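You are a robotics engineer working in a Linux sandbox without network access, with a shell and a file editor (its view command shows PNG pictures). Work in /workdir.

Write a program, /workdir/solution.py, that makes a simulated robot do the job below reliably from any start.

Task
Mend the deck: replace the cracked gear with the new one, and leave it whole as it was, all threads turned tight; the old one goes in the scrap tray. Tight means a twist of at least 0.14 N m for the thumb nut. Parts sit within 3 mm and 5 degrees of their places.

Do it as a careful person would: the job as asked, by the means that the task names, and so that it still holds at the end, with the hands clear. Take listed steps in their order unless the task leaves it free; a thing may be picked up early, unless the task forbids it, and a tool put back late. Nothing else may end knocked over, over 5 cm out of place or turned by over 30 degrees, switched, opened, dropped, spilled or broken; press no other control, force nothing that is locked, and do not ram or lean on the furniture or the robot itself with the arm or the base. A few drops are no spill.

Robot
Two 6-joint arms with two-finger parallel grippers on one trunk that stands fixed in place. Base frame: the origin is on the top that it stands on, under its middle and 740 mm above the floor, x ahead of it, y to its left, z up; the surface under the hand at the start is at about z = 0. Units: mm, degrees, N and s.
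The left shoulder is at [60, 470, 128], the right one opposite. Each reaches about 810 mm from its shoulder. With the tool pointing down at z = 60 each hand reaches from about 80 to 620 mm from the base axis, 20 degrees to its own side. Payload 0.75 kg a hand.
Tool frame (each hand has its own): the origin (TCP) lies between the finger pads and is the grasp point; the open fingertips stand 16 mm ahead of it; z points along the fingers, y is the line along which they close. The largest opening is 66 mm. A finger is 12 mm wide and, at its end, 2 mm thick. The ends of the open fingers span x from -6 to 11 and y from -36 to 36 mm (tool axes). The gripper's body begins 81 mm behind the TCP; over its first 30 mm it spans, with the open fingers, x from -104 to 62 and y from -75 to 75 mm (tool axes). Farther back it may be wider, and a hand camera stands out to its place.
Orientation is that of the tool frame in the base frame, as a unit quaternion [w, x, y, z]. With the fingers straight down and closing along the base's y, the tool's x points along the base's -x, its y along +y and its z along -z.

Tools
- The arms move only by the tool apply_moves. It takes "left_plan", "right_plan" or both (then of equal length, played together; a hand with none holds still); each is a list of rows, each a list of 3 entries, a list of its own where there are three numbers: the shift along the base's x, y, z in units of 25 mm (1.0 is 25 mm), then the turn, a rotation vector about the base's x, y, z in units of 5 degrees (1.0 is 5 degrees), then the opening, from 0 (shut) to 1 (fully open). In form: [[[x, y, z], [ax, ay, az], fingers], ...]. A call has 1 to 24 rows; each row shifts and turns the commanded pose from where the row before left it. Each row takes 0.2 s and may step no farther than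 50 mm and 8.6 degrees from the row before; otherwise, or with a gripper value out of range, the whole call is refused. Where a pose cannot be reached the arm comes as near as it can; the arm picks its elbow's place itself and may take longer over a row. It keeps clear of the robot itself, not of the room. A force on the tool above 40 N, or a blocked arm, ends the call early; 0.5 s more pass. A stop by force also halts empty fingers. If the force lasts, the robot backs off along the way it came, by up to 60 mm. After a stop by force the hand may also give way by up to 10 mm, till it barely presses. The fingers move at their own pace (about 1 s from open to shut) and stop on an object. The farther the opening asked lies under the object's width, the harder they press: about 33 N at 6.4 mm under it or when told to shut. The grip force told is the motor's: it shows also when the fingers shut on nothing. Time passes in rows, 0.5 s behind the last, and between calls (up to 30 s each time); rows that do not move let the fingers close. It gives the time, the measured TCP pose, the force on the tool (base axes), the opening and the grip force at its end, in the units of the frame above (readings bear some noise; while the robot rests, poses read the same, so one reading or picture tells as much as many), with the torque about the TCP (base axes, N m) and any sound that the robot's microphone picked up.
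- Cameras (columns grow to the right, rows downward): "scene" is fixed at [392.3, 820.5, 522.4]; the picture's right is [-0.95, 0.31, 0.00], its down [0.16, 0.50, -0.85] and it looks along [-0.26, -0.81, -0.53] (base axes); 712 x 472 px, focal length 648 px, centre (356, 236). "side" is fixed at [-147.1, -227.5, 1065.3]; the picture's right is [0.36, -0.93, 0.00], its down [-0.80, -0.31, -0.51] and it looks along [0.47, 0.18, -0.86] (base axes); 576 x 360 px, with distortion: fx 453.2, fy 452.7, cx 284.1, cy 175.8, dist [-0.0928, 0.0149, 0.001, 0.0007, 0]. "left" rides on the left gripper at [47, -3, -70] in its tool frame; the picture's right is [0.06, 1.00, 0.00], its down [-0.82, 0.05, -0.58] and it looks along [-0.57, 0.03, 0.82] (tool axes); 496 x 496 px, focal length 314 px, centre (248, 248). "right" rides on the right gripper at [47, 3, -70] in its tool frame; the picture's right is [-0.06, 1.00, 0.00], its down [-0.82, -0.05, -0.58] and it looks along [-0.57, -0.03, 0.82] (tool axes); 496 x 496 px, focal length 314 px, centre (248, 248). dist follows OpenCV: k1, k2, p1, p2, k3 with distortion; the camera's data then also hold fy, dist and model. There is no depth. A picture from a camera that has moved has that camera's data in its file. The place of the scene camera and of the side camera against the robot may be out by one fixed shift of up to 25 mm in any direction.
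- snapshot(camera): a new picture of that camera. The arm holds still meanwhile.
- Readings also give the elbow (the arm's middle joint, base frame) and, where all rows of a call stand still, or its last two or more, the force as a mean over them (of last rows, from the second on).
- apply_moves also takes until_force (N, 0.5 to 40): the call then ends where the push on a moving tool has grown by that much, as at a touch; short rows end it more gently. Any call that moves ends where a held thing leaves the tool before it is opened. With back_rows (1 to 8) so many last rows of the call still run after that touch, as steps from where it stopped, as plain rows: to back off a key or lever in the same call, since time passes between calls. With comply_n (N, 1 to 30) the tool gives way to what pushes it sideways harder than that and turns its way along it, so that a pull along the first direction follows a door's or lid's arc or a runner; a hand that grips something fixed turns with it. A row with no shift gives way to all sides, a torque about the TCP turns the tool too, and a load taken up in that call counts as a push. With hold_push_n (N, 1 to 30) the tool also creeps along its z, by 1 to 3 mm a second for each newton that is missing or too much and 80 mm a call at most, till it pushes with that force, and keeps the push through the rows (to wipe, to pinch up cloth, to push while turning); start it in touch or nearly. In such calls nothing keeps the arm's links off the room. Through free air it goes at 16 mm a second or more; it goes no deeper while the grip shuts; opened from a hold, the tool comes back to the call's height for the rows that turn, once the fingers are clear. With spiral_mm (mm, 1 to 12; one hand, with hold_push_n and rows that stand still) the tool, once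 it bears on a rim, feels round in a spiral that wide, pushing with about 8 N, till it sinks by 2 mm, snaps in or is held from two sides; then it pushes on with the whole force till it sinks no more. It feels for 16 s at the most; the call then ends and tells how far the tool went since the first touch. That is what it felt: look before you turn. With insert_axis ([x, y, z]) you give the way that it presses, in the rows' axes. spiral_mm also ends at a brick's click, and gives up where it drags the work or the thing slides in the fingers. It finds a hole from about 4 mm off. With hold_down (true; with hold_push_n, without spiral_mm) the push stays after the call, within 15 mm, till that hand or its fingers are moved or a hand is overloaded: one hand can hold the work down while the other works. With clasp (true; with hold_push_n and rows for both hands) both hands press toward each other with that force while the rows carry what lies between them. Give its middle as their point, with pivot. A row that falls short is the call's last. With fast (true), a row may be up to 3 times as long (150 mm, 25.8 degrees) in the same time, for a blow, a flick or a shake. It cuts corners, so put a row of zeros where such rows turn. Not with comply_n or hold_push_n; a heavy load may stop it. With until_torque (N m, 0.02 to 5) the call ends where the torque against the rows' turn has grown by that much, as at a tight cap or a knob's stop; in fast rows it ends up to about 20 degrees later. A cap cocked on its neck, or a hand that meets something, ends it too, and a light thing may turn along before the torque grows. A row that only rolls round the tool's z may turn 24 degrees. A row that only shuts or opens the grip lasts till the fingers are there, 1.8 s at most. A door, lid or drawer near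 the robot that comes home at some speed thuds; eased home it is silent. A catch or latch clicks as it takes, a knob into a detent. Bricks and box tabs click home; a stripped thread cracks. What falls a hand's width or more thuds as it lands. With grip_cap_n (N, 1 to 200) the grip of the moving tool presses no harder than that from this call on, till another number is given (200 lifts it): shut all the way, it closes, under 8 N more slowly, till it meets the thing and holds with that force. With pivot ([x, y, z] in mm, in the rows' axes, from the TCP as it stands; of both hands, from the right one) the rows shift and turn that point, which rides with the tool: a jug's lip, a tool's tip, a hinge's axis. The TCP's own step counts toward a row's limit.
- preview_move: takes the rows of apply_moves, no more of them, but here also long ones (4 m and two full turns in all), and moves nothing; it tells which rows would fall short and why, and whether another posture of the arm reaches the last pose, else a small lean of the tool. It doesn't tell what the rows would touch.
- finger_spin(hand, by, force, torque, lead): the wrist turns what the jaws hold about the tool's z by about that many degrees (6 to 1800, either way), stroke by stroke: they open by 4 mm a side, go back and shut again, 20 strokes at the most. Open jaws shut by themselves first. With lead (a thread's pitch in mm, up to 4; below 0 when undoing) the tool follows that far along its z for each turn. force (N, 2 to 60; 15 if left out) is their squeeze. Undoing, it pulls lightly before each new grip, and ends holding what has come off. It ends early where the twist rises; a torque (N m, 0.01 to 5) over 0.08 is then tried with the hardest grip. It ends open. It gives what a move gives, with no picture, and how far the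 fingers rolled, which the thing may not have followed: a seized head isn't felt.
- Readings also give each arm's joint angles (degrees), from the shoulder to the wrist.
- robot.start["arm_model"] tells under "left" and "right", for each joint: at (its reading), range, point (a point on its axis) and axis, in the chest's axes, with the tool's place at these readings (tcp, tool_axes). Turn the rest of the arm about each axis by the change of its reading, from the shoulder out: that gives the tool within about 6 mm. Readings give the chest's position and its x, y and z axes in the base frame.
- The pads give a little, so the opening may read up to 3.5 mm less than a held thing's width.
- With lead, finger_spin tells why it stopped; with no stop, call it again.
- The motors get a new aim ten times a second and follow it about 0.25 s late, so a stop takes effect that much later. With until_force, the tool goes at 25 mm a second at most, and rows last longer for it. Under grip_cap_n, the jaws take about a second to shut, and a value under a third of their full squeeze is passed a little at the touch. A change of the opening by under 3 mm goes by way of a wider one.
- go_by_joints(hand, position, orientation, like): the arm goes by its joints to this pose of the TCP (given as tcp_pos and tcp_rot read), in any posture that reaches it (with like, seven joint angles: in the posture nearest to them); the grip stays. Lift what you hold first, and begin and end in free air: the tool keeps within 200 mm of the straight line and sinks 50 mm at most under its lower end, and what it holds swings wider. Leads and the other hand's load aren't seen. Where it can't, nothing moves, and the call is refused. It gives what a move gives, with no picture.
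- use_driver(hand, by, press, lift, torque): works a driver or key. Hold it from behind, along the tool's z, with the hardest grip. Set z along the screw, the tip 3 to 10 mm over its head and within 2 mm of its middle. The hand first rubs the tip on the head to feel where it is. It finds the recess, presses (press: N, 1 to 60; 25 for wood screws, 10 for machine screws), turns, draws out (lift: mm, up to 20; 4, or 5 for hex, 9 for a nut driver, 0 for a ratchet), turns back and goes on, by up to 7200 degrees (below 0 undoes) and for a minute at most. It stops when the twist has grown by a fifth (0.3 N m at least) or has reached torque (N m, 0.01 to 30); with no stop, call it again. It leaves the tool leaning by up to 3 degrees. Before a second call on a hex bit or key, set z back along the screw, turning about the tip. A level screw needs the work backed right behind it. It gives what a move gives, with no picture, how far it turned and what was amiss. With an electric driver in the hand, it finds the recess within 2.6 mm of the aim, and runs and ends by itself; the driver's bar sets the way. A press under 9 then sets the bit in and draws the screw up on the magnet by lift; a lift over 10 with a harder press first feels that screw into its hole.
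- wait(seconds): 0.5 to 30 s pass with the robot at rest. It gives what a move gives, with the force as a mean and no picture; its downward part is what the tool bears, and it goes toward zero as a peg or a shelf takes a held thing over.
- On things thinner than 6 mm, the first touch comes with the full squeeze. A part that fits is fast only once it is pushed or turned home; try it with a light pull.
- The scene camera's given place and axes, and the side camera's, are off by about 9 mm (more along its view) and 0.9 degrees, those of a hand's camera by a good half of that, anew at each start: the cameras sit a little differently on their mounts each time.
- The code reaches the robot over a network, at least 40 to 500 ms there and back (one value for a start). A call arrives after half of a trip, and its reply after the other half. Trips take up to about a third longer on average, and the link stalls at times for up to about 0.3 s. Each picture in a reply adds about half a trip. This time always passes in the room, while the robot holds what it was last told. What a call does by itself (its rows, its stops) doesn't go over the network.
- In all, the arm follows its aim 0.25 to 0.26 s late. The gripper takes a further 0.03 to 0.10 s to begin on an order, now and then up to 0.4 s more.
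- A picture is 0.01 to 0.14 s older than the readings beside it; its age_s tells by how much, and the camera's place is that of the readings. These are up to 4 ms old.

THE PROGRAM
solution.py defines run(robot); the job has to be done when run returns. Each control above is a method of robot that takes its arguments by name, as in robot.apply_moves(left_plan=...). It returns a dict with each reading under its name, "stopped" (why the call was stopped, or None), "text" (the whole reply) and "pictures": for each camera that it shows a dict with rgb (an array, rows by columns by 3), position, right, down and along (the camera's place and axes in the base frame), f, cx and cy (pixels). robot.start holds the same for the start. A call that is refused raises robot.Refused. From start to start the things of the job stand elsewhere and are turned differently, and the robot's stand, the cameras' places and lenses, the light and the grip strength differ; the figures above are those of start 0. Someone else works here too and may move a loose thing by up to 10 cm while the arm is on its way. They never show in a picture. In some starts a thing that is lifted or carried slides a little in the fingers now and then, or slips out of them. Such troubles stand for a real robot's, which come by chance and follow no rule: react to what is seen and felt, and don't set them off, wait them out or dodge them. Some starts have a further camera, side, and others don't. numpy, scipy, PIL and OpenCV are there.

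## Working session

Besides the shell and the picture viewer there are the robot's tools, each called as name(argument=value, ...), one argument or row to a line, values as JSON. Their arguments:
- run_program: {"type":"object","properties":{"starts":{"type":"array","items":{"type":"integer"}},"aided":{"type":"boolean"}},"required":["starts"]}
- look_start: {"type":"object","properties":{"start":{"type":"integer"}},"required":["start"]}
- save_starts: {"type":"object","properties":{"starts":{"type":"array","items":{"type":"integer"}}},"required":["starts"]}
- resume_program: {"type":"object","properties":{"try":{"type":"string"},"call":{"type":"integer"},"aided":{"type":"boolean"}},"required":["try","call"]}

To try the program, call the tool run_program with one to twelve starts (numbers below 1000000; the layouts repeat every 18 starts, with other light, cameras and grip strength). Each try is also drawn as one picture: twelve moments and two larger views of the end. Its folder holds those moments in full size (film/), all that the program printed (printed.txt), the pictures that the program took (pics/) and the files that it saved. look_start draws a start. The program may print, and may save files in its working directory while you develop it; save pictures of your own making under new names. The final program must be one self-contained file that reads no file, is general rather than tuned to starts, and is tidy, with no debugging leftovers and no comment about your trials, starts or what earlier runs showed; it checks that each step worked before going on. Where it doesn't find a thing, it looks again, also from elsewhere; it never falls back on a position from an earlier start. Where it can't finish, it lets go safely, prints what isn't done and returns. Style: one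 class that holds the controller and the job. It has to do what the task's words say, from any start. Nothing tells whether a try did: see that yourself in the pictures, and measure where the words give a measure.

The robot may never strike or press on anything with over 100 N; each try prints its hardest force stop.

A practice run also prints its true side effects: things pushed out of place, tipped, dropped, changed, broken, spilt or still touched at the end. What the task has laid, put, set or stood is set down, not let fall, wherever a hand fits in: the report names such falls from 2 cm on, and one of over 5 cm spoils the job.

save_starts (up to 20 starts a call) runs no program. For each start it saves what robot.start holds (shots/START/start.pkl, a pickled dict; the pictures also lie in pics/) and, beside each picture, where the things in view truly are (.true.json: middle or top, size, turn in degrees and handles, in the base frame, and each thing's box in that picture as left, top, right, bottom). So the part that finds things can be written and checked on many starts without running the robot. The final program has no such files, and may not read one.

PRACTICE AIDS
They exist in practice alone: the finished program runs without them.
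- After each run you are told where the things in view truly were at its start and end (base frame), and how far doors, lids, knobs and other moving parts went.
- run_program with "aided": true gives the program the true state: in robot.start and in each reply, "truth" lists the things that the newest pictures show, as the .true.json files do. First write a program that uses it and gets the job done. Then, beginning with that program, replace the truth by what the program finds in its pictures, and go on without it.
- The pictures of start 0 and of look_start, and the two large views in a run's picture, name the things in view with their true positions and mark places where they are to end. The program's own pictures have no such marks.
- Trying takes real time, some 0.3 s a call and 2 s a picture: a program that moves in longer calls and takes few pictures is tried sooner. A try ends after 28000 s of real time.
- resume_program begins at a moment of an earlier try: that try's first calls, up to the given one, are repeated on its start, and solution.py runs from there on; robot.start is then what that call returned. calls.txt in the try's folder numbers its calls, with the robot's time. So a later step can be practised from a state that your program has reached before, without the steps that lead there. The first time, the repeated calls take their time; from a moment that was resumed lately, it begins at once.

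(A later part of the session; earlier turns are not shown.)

View /workdir/pics/a.png

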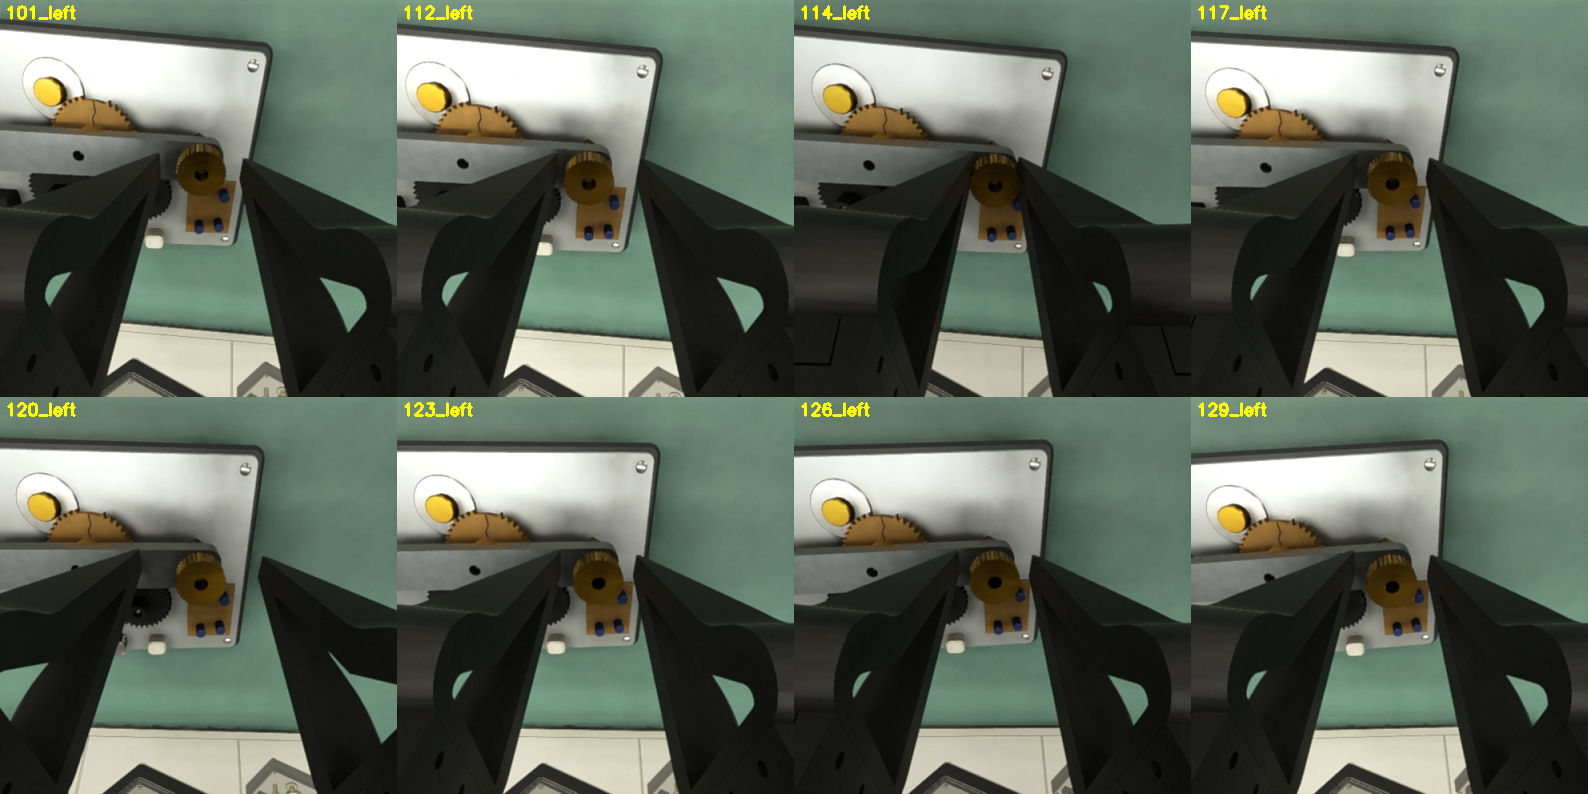

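```bash
cd /workdir && ls && cat build.sh && cat p1_geom.py p2_models.py
```

```text
__pycache__
an1.py
an2.py
an3.py
an4.py
an5.py
an6.py
an7.py
build.sh
bundle.py
devlib.py
exp1.py
fingers.pkl
model0.py
mont.py
p1_geom.py
p2_models.py
p3_vision.py
p4_arm.py
p5_job.py
pics
poses0.pkl
poses1.pkl
poses2.pkl
runs
shots
solution.py
src.py
start0
summ.py
summ.txt
vis.py
#!/bin/bash
# build.sh [exp.py] : src.py = program; solution.py = program (+ experiment)
cd /workdir; cat p1_geom.py p2_models.py p3_vision.py p4_arm.py p5_job.py > src.py
if [ -n "$1" ]; then cat src.py $1 > solution.py; else cp src.py solution.py; fi
python3 -m py_compile solution.py
"""Mend the tape deck: swap its cracked idler gear for the new one.

One arm does the job, guided by its own camera. The camera's place on the hand is measured
from the fingers' outline and the joints' offsets from pictures of the deck. Parts are located
by fitting edge models to the pictures. Units are mm and degrees; poses are 4 x 4 matrices.
"""
from types import SimpleNamespace

import cv2
import numpy as np
from scipy.optimize import least_squares
from scipy.spatial.transform import Rotation

inv, norm = np.linalg.inv, np.linalg.norm


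# ---------------------------------------------------------------- geometry

def pose(R=None, p=(0, 0, 0)):
    T = np.eye(4)
    T[:3, 3] = p
    if R is not None:
        T[:3, :3] = R
    return T


def shift(x=0.0, y=0.0, z=0.0):
    return pose(None, (x, y, z))


def rot(v):
    return cv2.Rodrigues(np.radians(np.asarray(v, float)))[0]


def rotvec(T):
    return Rotation.from_matrix(T[:3, :3]).as_rotvec(degrees=True)


def nudge(v):
    """The pose given by a rotation vector and a shift."""
    return pose(rot(v[:3]), v[3:])


def apply(T, points):
    return np.asarray(points, float) @ T[:3, :3].T + T[:3, 3]


def gap(T, goal):
    """The shift and the turn that lead from one pose to another, in the base's axes."""
    return np.r_[goal[:3, 3] - T[:3, 3], rotvec(goal[:3, :3] @ T[:3, :3].T)]


def wrap(angle):
    return (angle + 180) % 360 - 180


def heading(v):
    return np.degrees(np.arctan2(v[1], v[0]))


def unit(angle):
    return np.array([np.cos(np.radians(angle)), np.sin(np.radians(angle)), 0.0])


def standing(p, yaw=0.0):
    return pose(rot([0, 0, yaw]), p)


FLIP = pose(np.diag([-1.0, 1.0, -1.0]))


def hand_pose(p, yaw, lean=(0, 0, 0)):
    """Fingers down with the camera looking toward yaw, then leant by a rotation vector."""
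    return pose(rot(lean) @ rot([0, 0, yaw]), p) @ FLIP


def yaw_and_lean(T):
    axis = np.cross([0, 0, -1], T[:3, 2])
    lean = axis * np.degrees(np.arctan2(norm(axis), -T[2, 2])) / max(norm(axis), 1e-9)
    return heading(-rot(-lean) @ T[:3, 0]), lean


def forward(chain, q):
    """The tool's pose at these joint angles, and its Jacobian."""
    T, axes, points = np.eye(4), [], []
    for axis, point, angle in zip(chain.axes, chain.points, q - chain.at):
        axes.append(T[:3, :3] @ axis)
        points.append(apply(T, point))
        R = rot(axis * angle)
        T = T @ pose(R, point - R @ point)
    T = T @ chain.tool
    return T, np.vstack([np.radians(np.cross(axes, T[:3, 3] - points)).T, np.transpose(axes)])


def inverse(chain, goal, q):
    """The joint angles near q that bring the tool to the goal."""
    for _ in range(25):
        T, J = forward(chain, q)
        miss = gap(T, goal)
        if np.abs(miss).max() < 0.003:
            break
        step = np.linalg.solve(J.T @ J + 1e-4 * np.eye(6), J.T @ miss)
        q = q + step * min(1, 20 / np.abs(step).max())
    return q


# ---------------------------------------------------------------- shapes of the things

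# A tone weighs red, green and blue so that a shape is higher in it than what lies around it.
LIGHT = np.array([1.0, 1.0, 1.0]) / 3
DARK = -LIGHT
WARM = np.array([0.8, 0.2, -1.0])
BORE = (DARK - WARM) / 2


def ring(x, y, radius, count):
    a = np.arange(count) * 2 * np.pi / count
    return np.c_[x + radius * np.cos(a), y + radius * np.sin(a)], np.cos(np.pi / count)


def slab(x0, x1, y0, y1, radius, counts):
    """A rectangle with round corners, its sides cut into so many pieces."""
    centres = np.array([(x1, y1), (x0, y1), (x0, y0), (x1, y0)]) + radius * np.array([(-1, -1), (1, -1), (1, 1), (-1, 1)])
    outline = []
    for k in range(4):
        a = np.radians(90 * k + np.linspace(0, 90, 4 if radius > 1 else 2))
        arc = radius * np.c_[np.cos(a), np.sin(a)]
        side = np.linspace(centres[k], centres[(k + 1) % 4], counts[k % 2] + 1)[1:-1]
        outline += [centres[k] + arc, side + arc[-1]]
    return np.vstack(outline), 1.0


def prism(shape, z0, z1, far=None, near=None, foot=None, solid=True, weight=1.0):
    """An upright convex prism, with the tones of its top rim's far and near part and of its foot."""
    outline, inset = shape
    side = np.roll(outline, -1, 0) - outline
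    length = norm(side, axis=1)
    along = side / length[:, None]
    normal = np.c_[along[:, 1], -along[:, 0]]
    centre = outline.mean(0)
    middle = centre + (outline + side / 2 - centre) / inset
    return SimpleNamespace(middle=middle, along=along, normal=normal, length=length, z0=z0, z1=z1,
                           offset=(middle * normal).sum(1), tones=(far, near, foot), solid=solid, weight=weight)


def hole(x, y, radius, z, tone=DARK):
    return prism(ring(x, y, radius, 12), z - 1, z, tone, tone, solid=False)


def moved(parts, x, z):
    """The same prisms shifted along x and z."""
    return [SimpleNamespace(**{**vars(p), "middle": p.middle + [x, 0], "offset": p.offset + x * p.normal[:, 0],
                               "z0": p.z0 + z, "z1": p.z1 + z}) for p in parts]


# The deck's frame: origin on the bench under the gear's shaft, x along the bridge, y toward the reels.
STUD_X = 52.0
PLATE_Z, GEAR_Z, BRIDGE_Z, NUT_Z = 28.9, 33.0, 50.0, 59.0
DECK = [
    prism(slab(-81.1, 81.1, -43.9, 72.15, 4, (36, 26)), 27, PLATE_Z, LIGHT, LIGHT),     # plate
    prism(slab(-85.2, 85.2, -48.0, 76.2, 6, (24, 18)), 2, 24.1, DARK),                  # case
    prism(slab(-75.9, -48.35, 22.4, 59.85, 0.05, (7, 9)), PLATE_Z, 30.6, WARM, WARM),   # circuit board
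    prism(slab(51.5, 73.7, 34.4, 49.8, 0.05, (6, 4)), PLATE_Z, 40.45, DARK),            # counter
    prism(ring(30, 62.05, 6.2, 12), 31, 38.9, DARK),                                    # pinch roller
    prism(ring(18, -21, 5.75, 16), 31, 37.1, WARM),                                     # motor pulley
    *(prism(ring(x, 30.1, 15.95, 16), 33, 37.5, DARK, None, DARK, weight=0.2) for x in (-21.25, 21.25)),
    *(prism(ring(x, y, 3.5, 8), PLATE_Z, 39) for x, y in ((-55, 52), (-69, 29), (-69, 52))),
    *(prism(ring(x, 0, 5, 8), PLATE_Z, BRIDGE_Z) for x in (-STUD_X, STUD_X)),           # pillars
]
NUT = [prism(ring(0, 0, 9.66, 24), 4, 12, WARM), hole(0, 0, 2.5, 12, BORE)]
BRIDGE = [prism(slab(-61, 61, -9, 9, 8, (20, 1)), 0, 8.3), hole(0, 0, 2.2, 8.3)]
OLD_GEAR = [prism(ring(0, 0, 19.5, 24), 0, 5), prism(ring(0, 0, 6.5, 16), 5, 16)]

# Straight edges of a finger's outline in the tool's frame, y from its inner face: ends, samples.
FINGER_EDGES = [((15.56, 17.63, -20), (8.28, 2, 15.82), 14),
                ((8.28, 0, 15.82), (-1.54, 0, 15.82), 6),
                ((-1.54, 0, 15.82), (-20, 5.18, -35), 20)]
```

```bash
cd /workdir && cat p3_vision.py
```

```text
# ---------------------------------------------------------------- fitting shapes to pictures

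def camera_pose(picture):
    axes = np.array([picture["right"], picture["down"], picture["along"]]).T
    return pose(Rotation.from_matrix(axes).as_matrix(), picture["position"])


def make_view(picture):
    rgb = picture["rgb"]
    return SimpleNamespace(image=cv2.GaussianBlur(rgb.astype(np.float32), (0, 0), 0.7), f=picture["f"],
                           centre=np.array([picture["cx"], picture["cy"]]) - 0.5,
                           hidden=np.zeros(rgb.shape[:2], bool))


def project(view, points):
    """Pixels of points that are given in the camera's frame."""
    return points[..., :2] / np.maximum(points[..., 2:], 1) * view.f + view.centre


def sample(image, pixels):
    pixels = pixels.astype(np.float32)
    return cv2.remap(image, pixels[..., 0], pixels[..., 1], cv2.INTER_LINEAR, borderMode=cv2.BORDER_REPLICATE)


def in_sight(view, pixels):
    size = np.array(view.hidden.shape[::-1])
    at = np.clip(pixels.round().astype(int), 0, size - 1)
    return ((pixels > 3) & (pixels < size - 4)).all(-1) & ~view.hidden[at[..., 1], at[..., 0]]


def hidden_by(part, eye, points):
    """Which points lie behind this prism as seen from the eye."""
    planes = np.vstack([np.c_[part.normal, 0 * part.offset], [[0, 0, 1], [0, 0, -1]]])
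    room = np.r_[part.offset + 1.0, part.z1, -part.z0] - planes @ eye
    run = (points - eye) @ planes.T
    t = room / np.where(run == 0, 1e-9, run)
    return np.where(run < 0, t, 0).max(1) < np.minimum(np.where(run >= 0, t, 1).min(1), 0.998)


def prism_edges(parts, eye):
    """The edge samples that the eye sees; rows of point, tangent, tone, length, weight and part."""
    rows = []
    for k, part in enumerate(parts):
        faces = part.normal @ eye[:2] > part.offset
        for tone, chosen, z, way in zip(part.tones, (~faces, faces, faces), (part.z1, part.z1, part.z0), (1, 1, 1)):
            if tone is not None:
                one = np.ones(chosen.sum())
                rows.append(np.c_[part.middle[chosen], z * one, part.along[chosen], 0 * one,
                                  np.outer(one, tone), part.length[chosen], part.weight * one, k * one])
    rows = np.vstack(rows)
    for k, part in enumerate(parts):
        if part.solid:
            rows = rows[(rows[:, 11] == k) | ~hidden_by(part, eye, rows[:, :3])]
    return rows


def finger_edges(opening):
    rows = []
    for side in (1, -1):
        for a, b, count in FINGER_EDGES:
            a, b = ((np.array(end) + [0, opening / 2, 0]) * [1, side, 1] for end in (a, b))
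            length = norm(b - a)
            for point in np.linspace(a, b, count + 2)[1:-1]:
                rows.append(np.r_[point, side * (b - a) / length, DARK, 1.0, 1.0, 0])
    return np.array(rows)


def find_edges(view, M, rows, reach):
    """Seek each sample's edge across its course, up to reach pixels away."""
    pixels = project(view, apply(M, rows[:, :3]))
    seen = in_sight(view, pixels)
    rows, pixels = rows[seen], pixels[seen]
    if not len(rows):
        return rows, pixels, pixels, np.zeros(0)
    along = project(view, apply(M, rows[:, :3] + 0.1 * rows[:, 3:6])) - pixels
    scale = np.maximum(norm(along, axis=1), 1e-6)
    along /= scale[:, None]
    across = np.c_[-along[:, 1], along[:, 0]]
    steps = np.arange(-reach - 1, reach + 1.01, 0.5)
    line = pixels[:, None] + steps[:, None] * across[:, None]
    spread = (np.clip(4 * scale * rows[:, 9], 0.5, 5)[:, None] * along)[:, None]
    colours = sum(sample(view.image, line + k * spread) for k in (-1, -0.5, 0, 0.5, 1)) / 5
    level = (colours * rows[:, None, 6:9]).sum(2)
    slope = level[:, :-2] - level[:, 2:]
    before, here, after, steps = slope[:, :-2], slope[:, 1:-1], slope[:, 2:], steps[2:-2]
    peak = (here >= before) & (here > after) & (here > 2)
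    score = peak * np.sqrt(np.abs(here)) * np.exp(-(steps / reach) ** 2)
    best = np.arange(len(rows)), score.argmax(1)
    bend = np.minimum(before[best] - 2 * here[best] + after[best], -1e-6)
    offset = steps[best[1]] + np.clip(0.25 * (before[best] - after[best]) / bend, -0.5, 0.5)
    weight = rows[:, 10] * peak[best] * np.clip(here[best] / 10, 0, 1)
    return rows, pixels + offset[:, None] * across, across, weight


def fit(view, M, edges, reaches, spread):
    """Fit a pose in the camera's frame to the picture, starting from M.

    edges gives the samples for an eye; spread is how far the pose may turn and shift in its own axes.
    """
    start, prior = M, np.diag(1 / np.square(spread, dtype=float))
    for reach in reaches:
        rows, found, across, weight = find_edges(view, M, edges(inv(M)[:3, 3]), reach)
        if len(rows) < 8:
            return SimpleNamespace(M=start, quality=0.0, count=0, error=np.asarray(spread, float))
        tolerance = max(0.4, reach / 4)
        for _ in range(4):
            seen = apply(M, rows[:, :3])
            miss = ((project(view, seen) - found) * across).sum(1)
            pull = np.c_[across, -(across * seen[:, :2]).sum(1) / seen[:, 2]] * view.f / seen[:, 2:] @ M[:3, :3]
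            J = np.c_[np.radians(np.cross(rows[:, :3], pull)), pull]
            trust = weight / (1 + (miss / tolerance) ** 2) ** 2 / tolerance ** 2
            away = inv(start) @ M
            stiffness = J.T @ (J * trust[:, None]) + prior
            M = M @ nudge(-np.linalg.solve(stiffness, J.T @ (trust * miss) + prior @ np.r_[rotvec(away), away[:3, 3]]))
    good = (np.abs(miss) < 1) * weight
    return SimpleNamespace(M=M, quality=good.sum() / rows[:, 10].sum(), count=good.sum(),
                           error=np.sqrt(np.diag(inv(stiffness))))


def fit_parts(view, M, parts, reaches, spread):
    return fit(view, M, lambda eye: prism_edges(parts, eye), reaches, spread)


def finger_shadow(view, mount, opening):
    """The pixels that the fingers cover."""
    mask = np.zeros(view.hidden.shape, np.uint8)
    outline = np.array([(15.6, 80, -20), (15.6, 17.6, -20), (8.3, 2, 15.8), (8.3, 0, 15.8), (-1.5, 0, 15.8),
                        (-26, 6.8, -52), (-26, 80, -52)]) + [0, opening / 2, 0]
    for side in (1, -1):
        corners = project(view, apply(inv(mount), outline * [1, side, 1]))
        cv2.fillPoly(mask, [corners.round().astype(np.int32)], 1)
    return cv2.dilate(mask, np.ones((7, 7), np.uint8)) > 0


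def chroma(image):
    return np.log((image[..., ::2] + 4) / (image[..., 1:2] + 4))


def from_above(view, camera, xs, ys, z):
    """The picture laid on a level plane (rows along x, columns along y), and where it shows that plane."""
    points = apply(inv(camera), np.dstack([*np.meshgrid(xs, ys, indexing="ij"), np.full((len(xs), len(ys)), z)]))
    pixels = project(view, points)
    return sample(view.image, pixels), in_sight(view, pixels) & (points[..., 2] > 20)
```

```bash
cd /workdir && cat p4_arm.py p5_job.py exp1.py devlib.py
```

```text
# ---------------------------------------------------------------- the job

JOINTS = [0, 1, 3, 4, 5, 6]
DEAD_BAND = np.array([0.13, 0.72, 0.40, 0.20, 0.20, 0.22])    # a joint's command leads it by this much
WRIST_REACH, TOOL_LENGTH, TIP = 603.0, 200.0, 15.8
FULL_OPENING = 66.0
TRAVEL_Z = 112.0


class DeckRepair:
    """The arm's controller and the steps of the repair."""

    def __init__(self, robot):
        self.robot = robot
        self.reading = robot.start
        self.mat = None

    # ------------------------------------------------------------ the arm

    def use(self, side):
        """Make this arm the one that all further moves and pictures refer to."""
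        start = self.robot.start
        model, chest = start["arm_model"][side], np.round(start["chest position"])
        axes = np.array(model["axis"])[JOINTS]
        tool = pose(Rotation.from_matrix(np.transpose(model["tool_axes"])).as_matrix(), model["tcp"] + chest)
        self.chain = SimpleNamespace(axes=axes / norm(axes, axis=1)[:, None], at=np.array(model["at"])[JOINTS],
                                     points=np.array(model["point"])[JOINTS] + chest, tool=tool)
        self.side, self.shoulder = side, self.chain.points[1]
        self.given_mount = inv(tool) @ camera_pose(start["pictures"][side])
        self.mount = self.given_mount
        self.offsets, self.slack = np.zeros(6), np.zeros(6)
        self.opening = FULL_OPENING
        self.q = self.read_joints()

    def read(self, name):
        return np.array(self.reading[f"{self.side}_{name}"], float)

    def read_joints(self):
        """The joint angles, refined by the finer reading of the tool's pose."""
        q = self.read("joint angles")[JOINTS]
        T, J = forward(self.chain, q)
        told = pose(Rotation.from_quat(np.roll(self.read("tcp_rot"), -1)).as_matrix(), self.read("tcp_pos"))
        weights = 1 / np.repeat([0.1, 0.06], 3) ** 2
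        return q + np.linalg.solve(J.T @ (J * weights[:, None]) + np.eye(6) / 0.04 ** 2, J.T @ (weights * gap(T, told)))

    @property
    def tool(self):
        """Where the tool truly is."""
        return forward(self.chain, self.q + self.offsets)[0]

    def bearing(self, p):
        return heading(np.asarray(p)[:2] - self.shoulder[:2])

    def within_reach(self, T):
        """The pose, leant away from the shoulder by as little as brings the wrist within reach."""
        axis = -unit(self.bearing(T[:3, 3]) + 90)
        for angle in np.arange(0, 60, 0.2):
            leant = pose(rot(axis * angle) @ T[:3, :3], T[:3, 3])
            if norm(apply(leant, [0, 0, -TOOL_LENGTH]) - self.shoulder) <= WRIST_REACH:
                break
        return leant

    def path(self, start, goal, pace):
        """Poses on the way to the goal, round the shoulder, so that the wrist never passes its stop."""
        ends = []
        for T in (start, goal):
            yaw, lean = yaw_and_lean(T)
            bearing = self.bearing(T[:3, 3])
            ends.append(np.r_[bearing, norm(T[:2, 3] - self.shoulder[:2]), T[2, 3], wrap(yaw - bearing), lean])
        way = ends[1] - ends[0]
        length = norm([np.radians(way[0]) * max(ends[0][1], ends[1][1]), way[1], way[2]])
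        count = int(max(1, np.ceil(length / pace), np.ceil((abs(way[0] + way[3]) + norm(way[4:])) / 7.5)))
        return [self.within_reach(hand_pose(np.r_[self.shoulder[:2], v[2]] + v[1] * unit(v[0]), v[0] + v[3], v[4:]))
                for v in np.linspace(ends[0], ends[1], count + 1)[1:]]

    def call(self, control, **arguments):
        self.reading = getattr(self.robot, control)(**arguments)
        self.q = self.read_joints()
        return self.reading

    def follow(self, poses, free=True, **options):
        """Send the tool along these poses, leading each joint by its dead band. False if it was stopped."""
        q, slack = self.q, self.slack
        commands = [q + slack]
        for T in poses:
            ahead = inverse(self.chain, T, q + self.offsets) - self.offsets
            slack = np.where(np.abs(ahead - q) > 0.03, np.sign(ahead - q) * DEAD_BAND, slack)
            q = ahead
            commands.append(q + slack)
        aims = [forward(self.chain, command)[0] for command in commands]
        rows = []
        for a, b in zip(aims, aims[1:]):
            step = gap(a, b)
            count = int(np.ceil(max(norm(step[:3]) / 49, norm(step[3:]) / 8.5, 1e-6)))
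            rows += [[(step[:3] / 25 / count).tolist(), (step[3:] / 5 / count).tolist(), self.opening / FULL_OPENING]] * count
        for k in range(0, len(rows), 24):
            if self.call("apply_moves", **{self.side + "_plan": rows[k:k + 24]}, **options)["stopped"]:
                self.slack = np.zeros(6)
                return False
        self.slack = commands[-1] - self.q
        if free:
            self.slack = np.clip(self.slack, -DEAD_BAND, DEAD_BAND)
        return True

    def move(self, goal, pace=30.0):
        return self.follow(self.path(self.tool, goal, pace))

    def settle(self, goal, across=0.3, height=0.7, tries=8):
        """Close in on a pose in free air until the readings agree with it."""
        goal = self.within_reach(goal)
        for _ in range(tries):
            miss = gap(self.tool, goal)
            if norm(miss[:2]) < across and abs(miss[2]) < height and norm(miss[3:]) < 0.6:
                return True
            self.move(goal, 12.0)
        return False

    def set_fingers(self, opening, **options):
        self.opening = opening
        before = self.q + self.slack
        row = [[0, 0, 0], [0, 0, 0], opening / FULL_OPENING]
        self.call("apply_moves", **{self.side + "_plan": [row]}, **options)
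        self.slack = before - self.q

    # ------------------------------------------------------------ seeing

    def look(self):
        """A picture of the hand's camera, with the joint angles and the camera's true pose."""
        picture = self.robot.snapshot(camera=self.side)["pictures"][self.side]
        view = make_view(picture)
        before = self.q + self.slack
        self.q = view.q = inverse(self.chain, camera_pose(picture) @ inv(self.given_mount), self.q)
        self.slack = before - self.q
        view.opening = float(self.read("gripper_width"))
        self.place_view(view)
        return view

    def place_view(self, view):
        view.camera = forward(self.chain, view.q + self.offsets)[0] @ self.mount
        view.hidden = finger_shadow(view, self.mount, view.opening)

    def measure_mount(self, view):
        """Fit the fingers' outline; gives the camera's pose on the hand and the fit's quality."""
        bare = SimpleNamespace(**{**vars(view), "hidden": np.zeros_like(view.hidden)})
        rows = finger_edges(view.opening)
        rows[:, :3], rows[:, 3:6] = apply(inv(self.given_mount), rows[:, :3]), rows[:, 3:6] @ self.given_mount[:3, :3]
        best = max((fit(bare, shift(z=z), lambda eye: rows, (36, 24, 12, 6, 3, 2), (0.4, 0.4, 0.4, 4, 4, 8))
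                    for z in (0, -10, 10)), key=lambda found: found.quality)
        return self.given_mount @ inv(best.M), best.quality

    def is_mat(self, image):
        return (norm(chroma(image) - self.mat, axis=-1) < 0.11) & (image[..., 1] > 30)

    def learn_mat(self, view):
        tints = chroma(view.image)[~view.hidden & (view.image[..., 1] > 50)]
        self.mat = np.median(tints[(tints[:, 0] < -0.12) & (tints[:, 1] < 0)], axis=0)

    def deck_parts(self):
        return DECK + moved(OLD_GEAR, 0, GEAR_Z) + moved(BRIDGE, 0, BRIDGE_Z) + moved(NUT, -STUD_X, NUT_Z) + moved(NUT, STUD_X, NUT_Z)

    def seek_deck(self, view):
        """Search a whole picture for the deck; the best fit, or None."""
        xs, ys = (view.camera[k, 3] + np.arange(-450, 451, 3.0) for k in (0, 1))
        image, seen = from_above(view, view.camera, xs, ys, PLATE_Z)
        mat = self.is_mat(image) & seen
        if mat.sum() < 500:
            return None
        dark = seen & (image.max(2) < 0.65 * np.median(image[mat][:, 1]))
        matness, darkness = (seen * (2 * m.astype(np.float32) - 1) for m in (mat, dark))
        grid = np.dstack(np.meshgrid(*[np.arange(-135, 136, 3.0)] * 2, indexing="ij"))
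        guesses = []
        for yaw in range(0, 360, 8):
            x, y = grid @ unit(yaw)[:2], grid @ unit(yaw + 90)[:2]
            out = np.maximum(np.abs(x) - 85, np.abs(y - 14) - 62)
            zones = (out > 8) & (out < 24), out < -3, np.hypot(np.abs(x) - 21, y - 30) < 15, (out < -8) & (y < -22)
            around, inside, reels, bare = ((zone / zone.sum()).astype(np.float32) for zone in zones)
            score = cv2.filter2D(matness, -1, around - inside) + cv2.filter2D(darkness, -1, (reels - bare) / 2)
            i, j = np.unravel_index(score.argmax(), score.shape)
            guesses.append((score[i, j], standing([xs[i], ys[j], 0], yaw)))
        best = None
        for _, guess in sorted(guesses, key=lambda g: -g[0])[:5]:
            found = fit_parts(view, inv(view.camera) @ guess, self.deck_parts(), (16, 12, 8, 6, 4, 3, 2, 2), (4, 4, 8, 15, 15, 15))
            if best is None or found.quality > best.quality:
                best = found
        return best if best.quality > 0.6 and best.count > 100 else None

    def track_deck(self, view, wide=False):
        guess = inv(view.camera) @ self.deck
        best = None
        for reaches, spread in (((4, 3, 2, 2), (0.5, 0.5, 0.5, 2, 2, 2)), ((12, 8, 5, 3, 2, 2), (1, 1, 2, 6, 6, 4)), ((30, 20, 12, 8, 5, 3, 2, 2), (2, 2, 4, 12, 12, 8))):
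            found = fit_parts(view, guess, self.deck_parts(), reaches, spread)
            if best is None or found.quality > best.quality:
                best = found
            if best.quality > 0.8:
                break
        return best

    def calibrate(self, sightings, mount):
        """Find the joints' offsets and the camera's tilt that best explain these fits of the deck."""
        first = sightings[0][0].camera @ sightings[0][1].M
        middle = shift(z=45)
        spread = np.r_[0.01, 1.5, 1.5, 2.5, 2.5, 2.5, 0.3, 0.3, 0.3, 0.2, 0.2, 0.3]
        about_tips = inv(mount) @ shift(z=10)

        def unpack(v):
            return v[:6], mount @ about_tips @ nudge(v[6:12]) @ inv(about_tips), standing([*(first[:2, 3] + v[12:14]), 0], heading(first[:3, 0]) + v[14])

        def misses(v):
            offsets, camera, deck = unpack(v)
            rows = [gap(deck @ middle, forward(self.chain, view.q + offsets)[0] @ camera @ found.M @ middle)
                    / np.hypot(np.roll(found.error, 3) * 2, np.repeat([0.3, 0.15], 3)) for view, found in sightings]
            return np.r_[np.ravel(rows), v[:12] / spread]

        solved = least_squares(misses, np.zeros(15), loss="soft_l1", max_nfev=15)
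        self.offsets, self.mount, self.deck = unpack(solved.x)
        return solved

import sys,time,pickle; sys.path.insert(0,'/workdir')
from devlib import Logged
def setup(robot):
    j=DeckRepair(robot)
    j.use('right'); j.move(hand_pose([270,-440,300],0))
    j.use('left')
    for b in (-50,-85,-20):
        j.move(hand_pose(np.r_[j.shoulder[:2],290]+280*unit(b),b)); v=j.look()
        t=time.time(); mount,q=j.measure_mount(v); print('mount',q,gap(j.given_mount,mount),time.time()-t)
        if q>.7: j.mount=mount; j.place_view(v)
        j.learn_mat(v); t=time.time(); f=j.seek_deck(v); print('mat',j.mat,'deck',f and (f.quality,f.count,f.error),time.time()-t)
        if f: break
    S=[(v,f)]; mount=j.mount; j.calibrate(S,mount); print(j.offsets,j.deck[:3,3])
    c=j.deck[:3,3]; b=j.bearing(c)
    for z,dy,lean in ((170,0,0),(130,50,0),(130,-50,0),(130,0,-15),(130,0,15),(120,0,0)):
        j.move(hand_pose(c+[0,0,z]-25*unit(b+dy),b+dy,unit(b+dy+90)*lean)); v=j.look(); t=time.time(); f=j.track_deck(v); t1=time.time()-t
        e=gap(j.deck,v.camera@f.M); S.append((v,f)); s=j.calibrate(S,mount); print('q %.2f n %d'%(f.quality,f.count),'pred err',e,'off',j.offsets,j.deck[:2,3],'%.2f %.2f'%(t1,time.time()-t))
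    print('mount change',gap(mount,j.mount),'rms',np.sqrt(np.mean(s.fun**2)))
    return j
def run(robot):
    robot=Logged(robot); j=setup(robot)
    rng=np.random.default_rng(0); c=j.deck[:3,3]; b=j.bearing(c)
    for k in range(8):
        goal=hand_pose(c+[0,0,105]+rng.normal(size=3)*[6,6,2],b); out=[]
        for i in range(6):
            j.move(goal,12); m=gap(j.tool,goal); out.append('%.1f/%.1f'%(norm(m[:2]),m[2]))
        print('settle',out)
    n=apply(j.deck,[-STUD_X,0,0]); yaw=heading(j.deck[:3,0])+90
    j.move(hand_pose(n+[0,0,112],yaw)); j.set_fingers(34)
    for z in (100,80):
        j.settle(hand_pose(n+[0,0,z],yaw)); v=j.look(); f=j.track_deck(v); print(f.quality,f.count,gap(j.deck,v.camera@f.M)); j.deck=v.camera@f.M
        n=apply(j.deck,[-STUD_X,0,65])-[0,0,65]
    print(j.settle(hand_pose(n+[0,0,77],yaw))); j.look()
    j.set_fingers(0); print(j.reading['left_gripper_width'],j.reading['left_grasp_force'],gap(hand_pose(n+[0,0,77],yaw),j.tool)); j.look()
    pickle.dump({k:v for k,v in vars(j).items() if k!='robot'},open('state.pkl','wb'))
    for k in range(5):
        r=j.call('finger_spin',hand='left',by=-360,lead=-0.8,force=30)
        print([l for l in r['text'].split('\n') if not l.startswith(('right','chest','left_elbow'))],gap(hand_pose(n+[0,0,77],yaw),j.tool)); j.look()
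        if r['left_grasp_force']>5: break
import numpy as np, time, pickle
from scipy.spatial.transform import Rotation as Rot
np.set_printoptions(precision=2,suppress=True,linewidth=200)
def q2R(q): return Rot.from_quat([q[1],q[2],q[3],q[0]]).as_matrix()
def down(yaw,pitch=0):
    return Rot.from_euler('z',yaw,degrees=True).as_matrix()@Rot.from_euler('y',pitch,degrees=True).as_matrix()@np.diag([-1.,1,-1])
class Arm:
    def __init__(s,robot,side):
        s.robot=robot; s.side=side; r=s.r=robot.start
        s.p=np.array(r[side+'_tcp_pos']); s.R=q2R(r[side+'_tcp_rot']); s.g=r[side+'_gripper_width']/66 if r[side+'_gripper_width']<65 else 1.0
    def rep(s,tag=''):
        r=s.r;a=s.side
        e=Rot.from_matrix(q2R(r[a+'_tcp_rot'])@s.R.T).as_rotvec(degrees=True)
        print(tag,a[0],'t',r['time'],'cmd',np.round(s.p,1),'err',np.round(np.array(r[a+'_tcp_pos'])-s.p,1),np.round(e,1),'F',r[a+'_wrist_force'],r[a+'_wrist_torque'],'w',r[a+'_gripper_width'],r[a+'_grasp_force'],r['stopped'])
    def go(s,p=None,R=None,g=None,step=25,tail=0,quiet=False,**kw):
        if g is not None: s.g=g
        p=s.p if p is None else np.array(p,float); R=s.R if R is None else R
        d=p-s.p; w=Rot.from_matrix(R@s.R.T).as_rotvec(degrees=True)
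        n=int(max(1,np.ceil(np.linalg.norm(d)/step),np.ceil(np.linalg.norm(w)/8)))
        rows=[[list(d/n/25),list(w/n/5),s.g]]*n+[[[0,0,0],[0,0,0],s.g]]*tail
        for i in range(0,len(rows),24):
            s.r=s.robot.apply_moves(**{s.side+'_plan':rows[i:i+24]},**kw)
            if s.r['stopped']: break
        s.p=p; s.R=R
        if not quiet: s.rep()
        return s.r
    def snap(s):
        return s.robot.snapshot(camera=s.side)

class Logged:
    """records calls and replies to log.pkl"""
    def __init__(s,robot):
        s._r=robot; s.start=robot.start; s.Refused=robot.Refused; s.log=[]; s.f=open('log.pkl','wb'); s._add('start',{},robot.start)
    def _add(s,n,kw,r):
        import cv2
        r=dict(r); r['pictures']={c:dict(p,rgb=cv2.imencode('.png',p['rgb'])[1]) for c,p in (r.get('pictures') or {}).items()}
        pickle.dump((n,kw,r),s.f); s.f.flush()
    def note(s,**kw): s._add('note',kw,{})
    def __getattr__(s,n):
        f=getattr(s._r,n)
        def g(**kw):
            r=f(**kw); s._add(n,kw,r); return r
        return g
def load(run,pics=True):
    import cv2,glob
    d=glob.glob(f'/workdir/runs/{run}*')[0]; out=[]
    with open(d+'/log.pkl','rb') as f:
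        while True:
            try: e=pickle.load(f)
            except EOFError: break
            if pics:
                for p in e[2]['pictures'].values(): p['rgb']=cv2.imdecode(p['rgb'],1)
            out.append(e)
    return out
class Kin:
    def __init__(s,start,side):
        m=start['arm_model'][side]; k=[0,1,3,4,5,6]; c=np.array(start['chest position'])
        s.at=np.array(m['at'])[k]; s.pt=np.array(m['point'])[k]+c; s.ax=np.array(m['axis'])[k]; s.ax/=np.linalg.norm(s.ax,axis=1)[:,None]
        s.tcp=np.array(m['tcp'])+c; s.R0=Rot.from_matrix(np.array(m['tool_axes']).T).as_matrix()
    def fk(s,q,jac=False):
        R=np.eye(3); t=np.zeros(3); A=[];P=[]
        for j in range(6):
            A.append(R@s.ax[j]); P.append(R@s.pt[j]+t)
            Rj=Rot.from_rotvec(s.ax[j]*np.radians(q[j]-s.at[j])).as_matrix()
            t=t+R@(s.pt[j]-Rj@s.pt[j]); R=R@Rj
        p=R@s.tcp+t
        if jac:
            A=np.array(A); return p,R@s.R0,np.vstack([np.cross(A,p-np.array(P)).T*np.pi/180,A.T])
        return p,R@s.R0
    def ik(s,p,R,q):
        q=np.array(q,float)
        for i in range(30):
            a,B,J=s.fk(q,True); e=np.r_[p-a,Rot.from_matrix(R@B.T).as_rotvec(degrees=True)]
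            if np.abs(e).max()<1e-4: break
            d=np.linalg.solve(J.T@J+1e-6*np.eye(6),J.T@e); q+=d*min(1,20/np.abs(d).max())
        return q
def joints(r,side): return np.array(r[side+'_joint angles'])[[0,1,3,4,5,6]]
```

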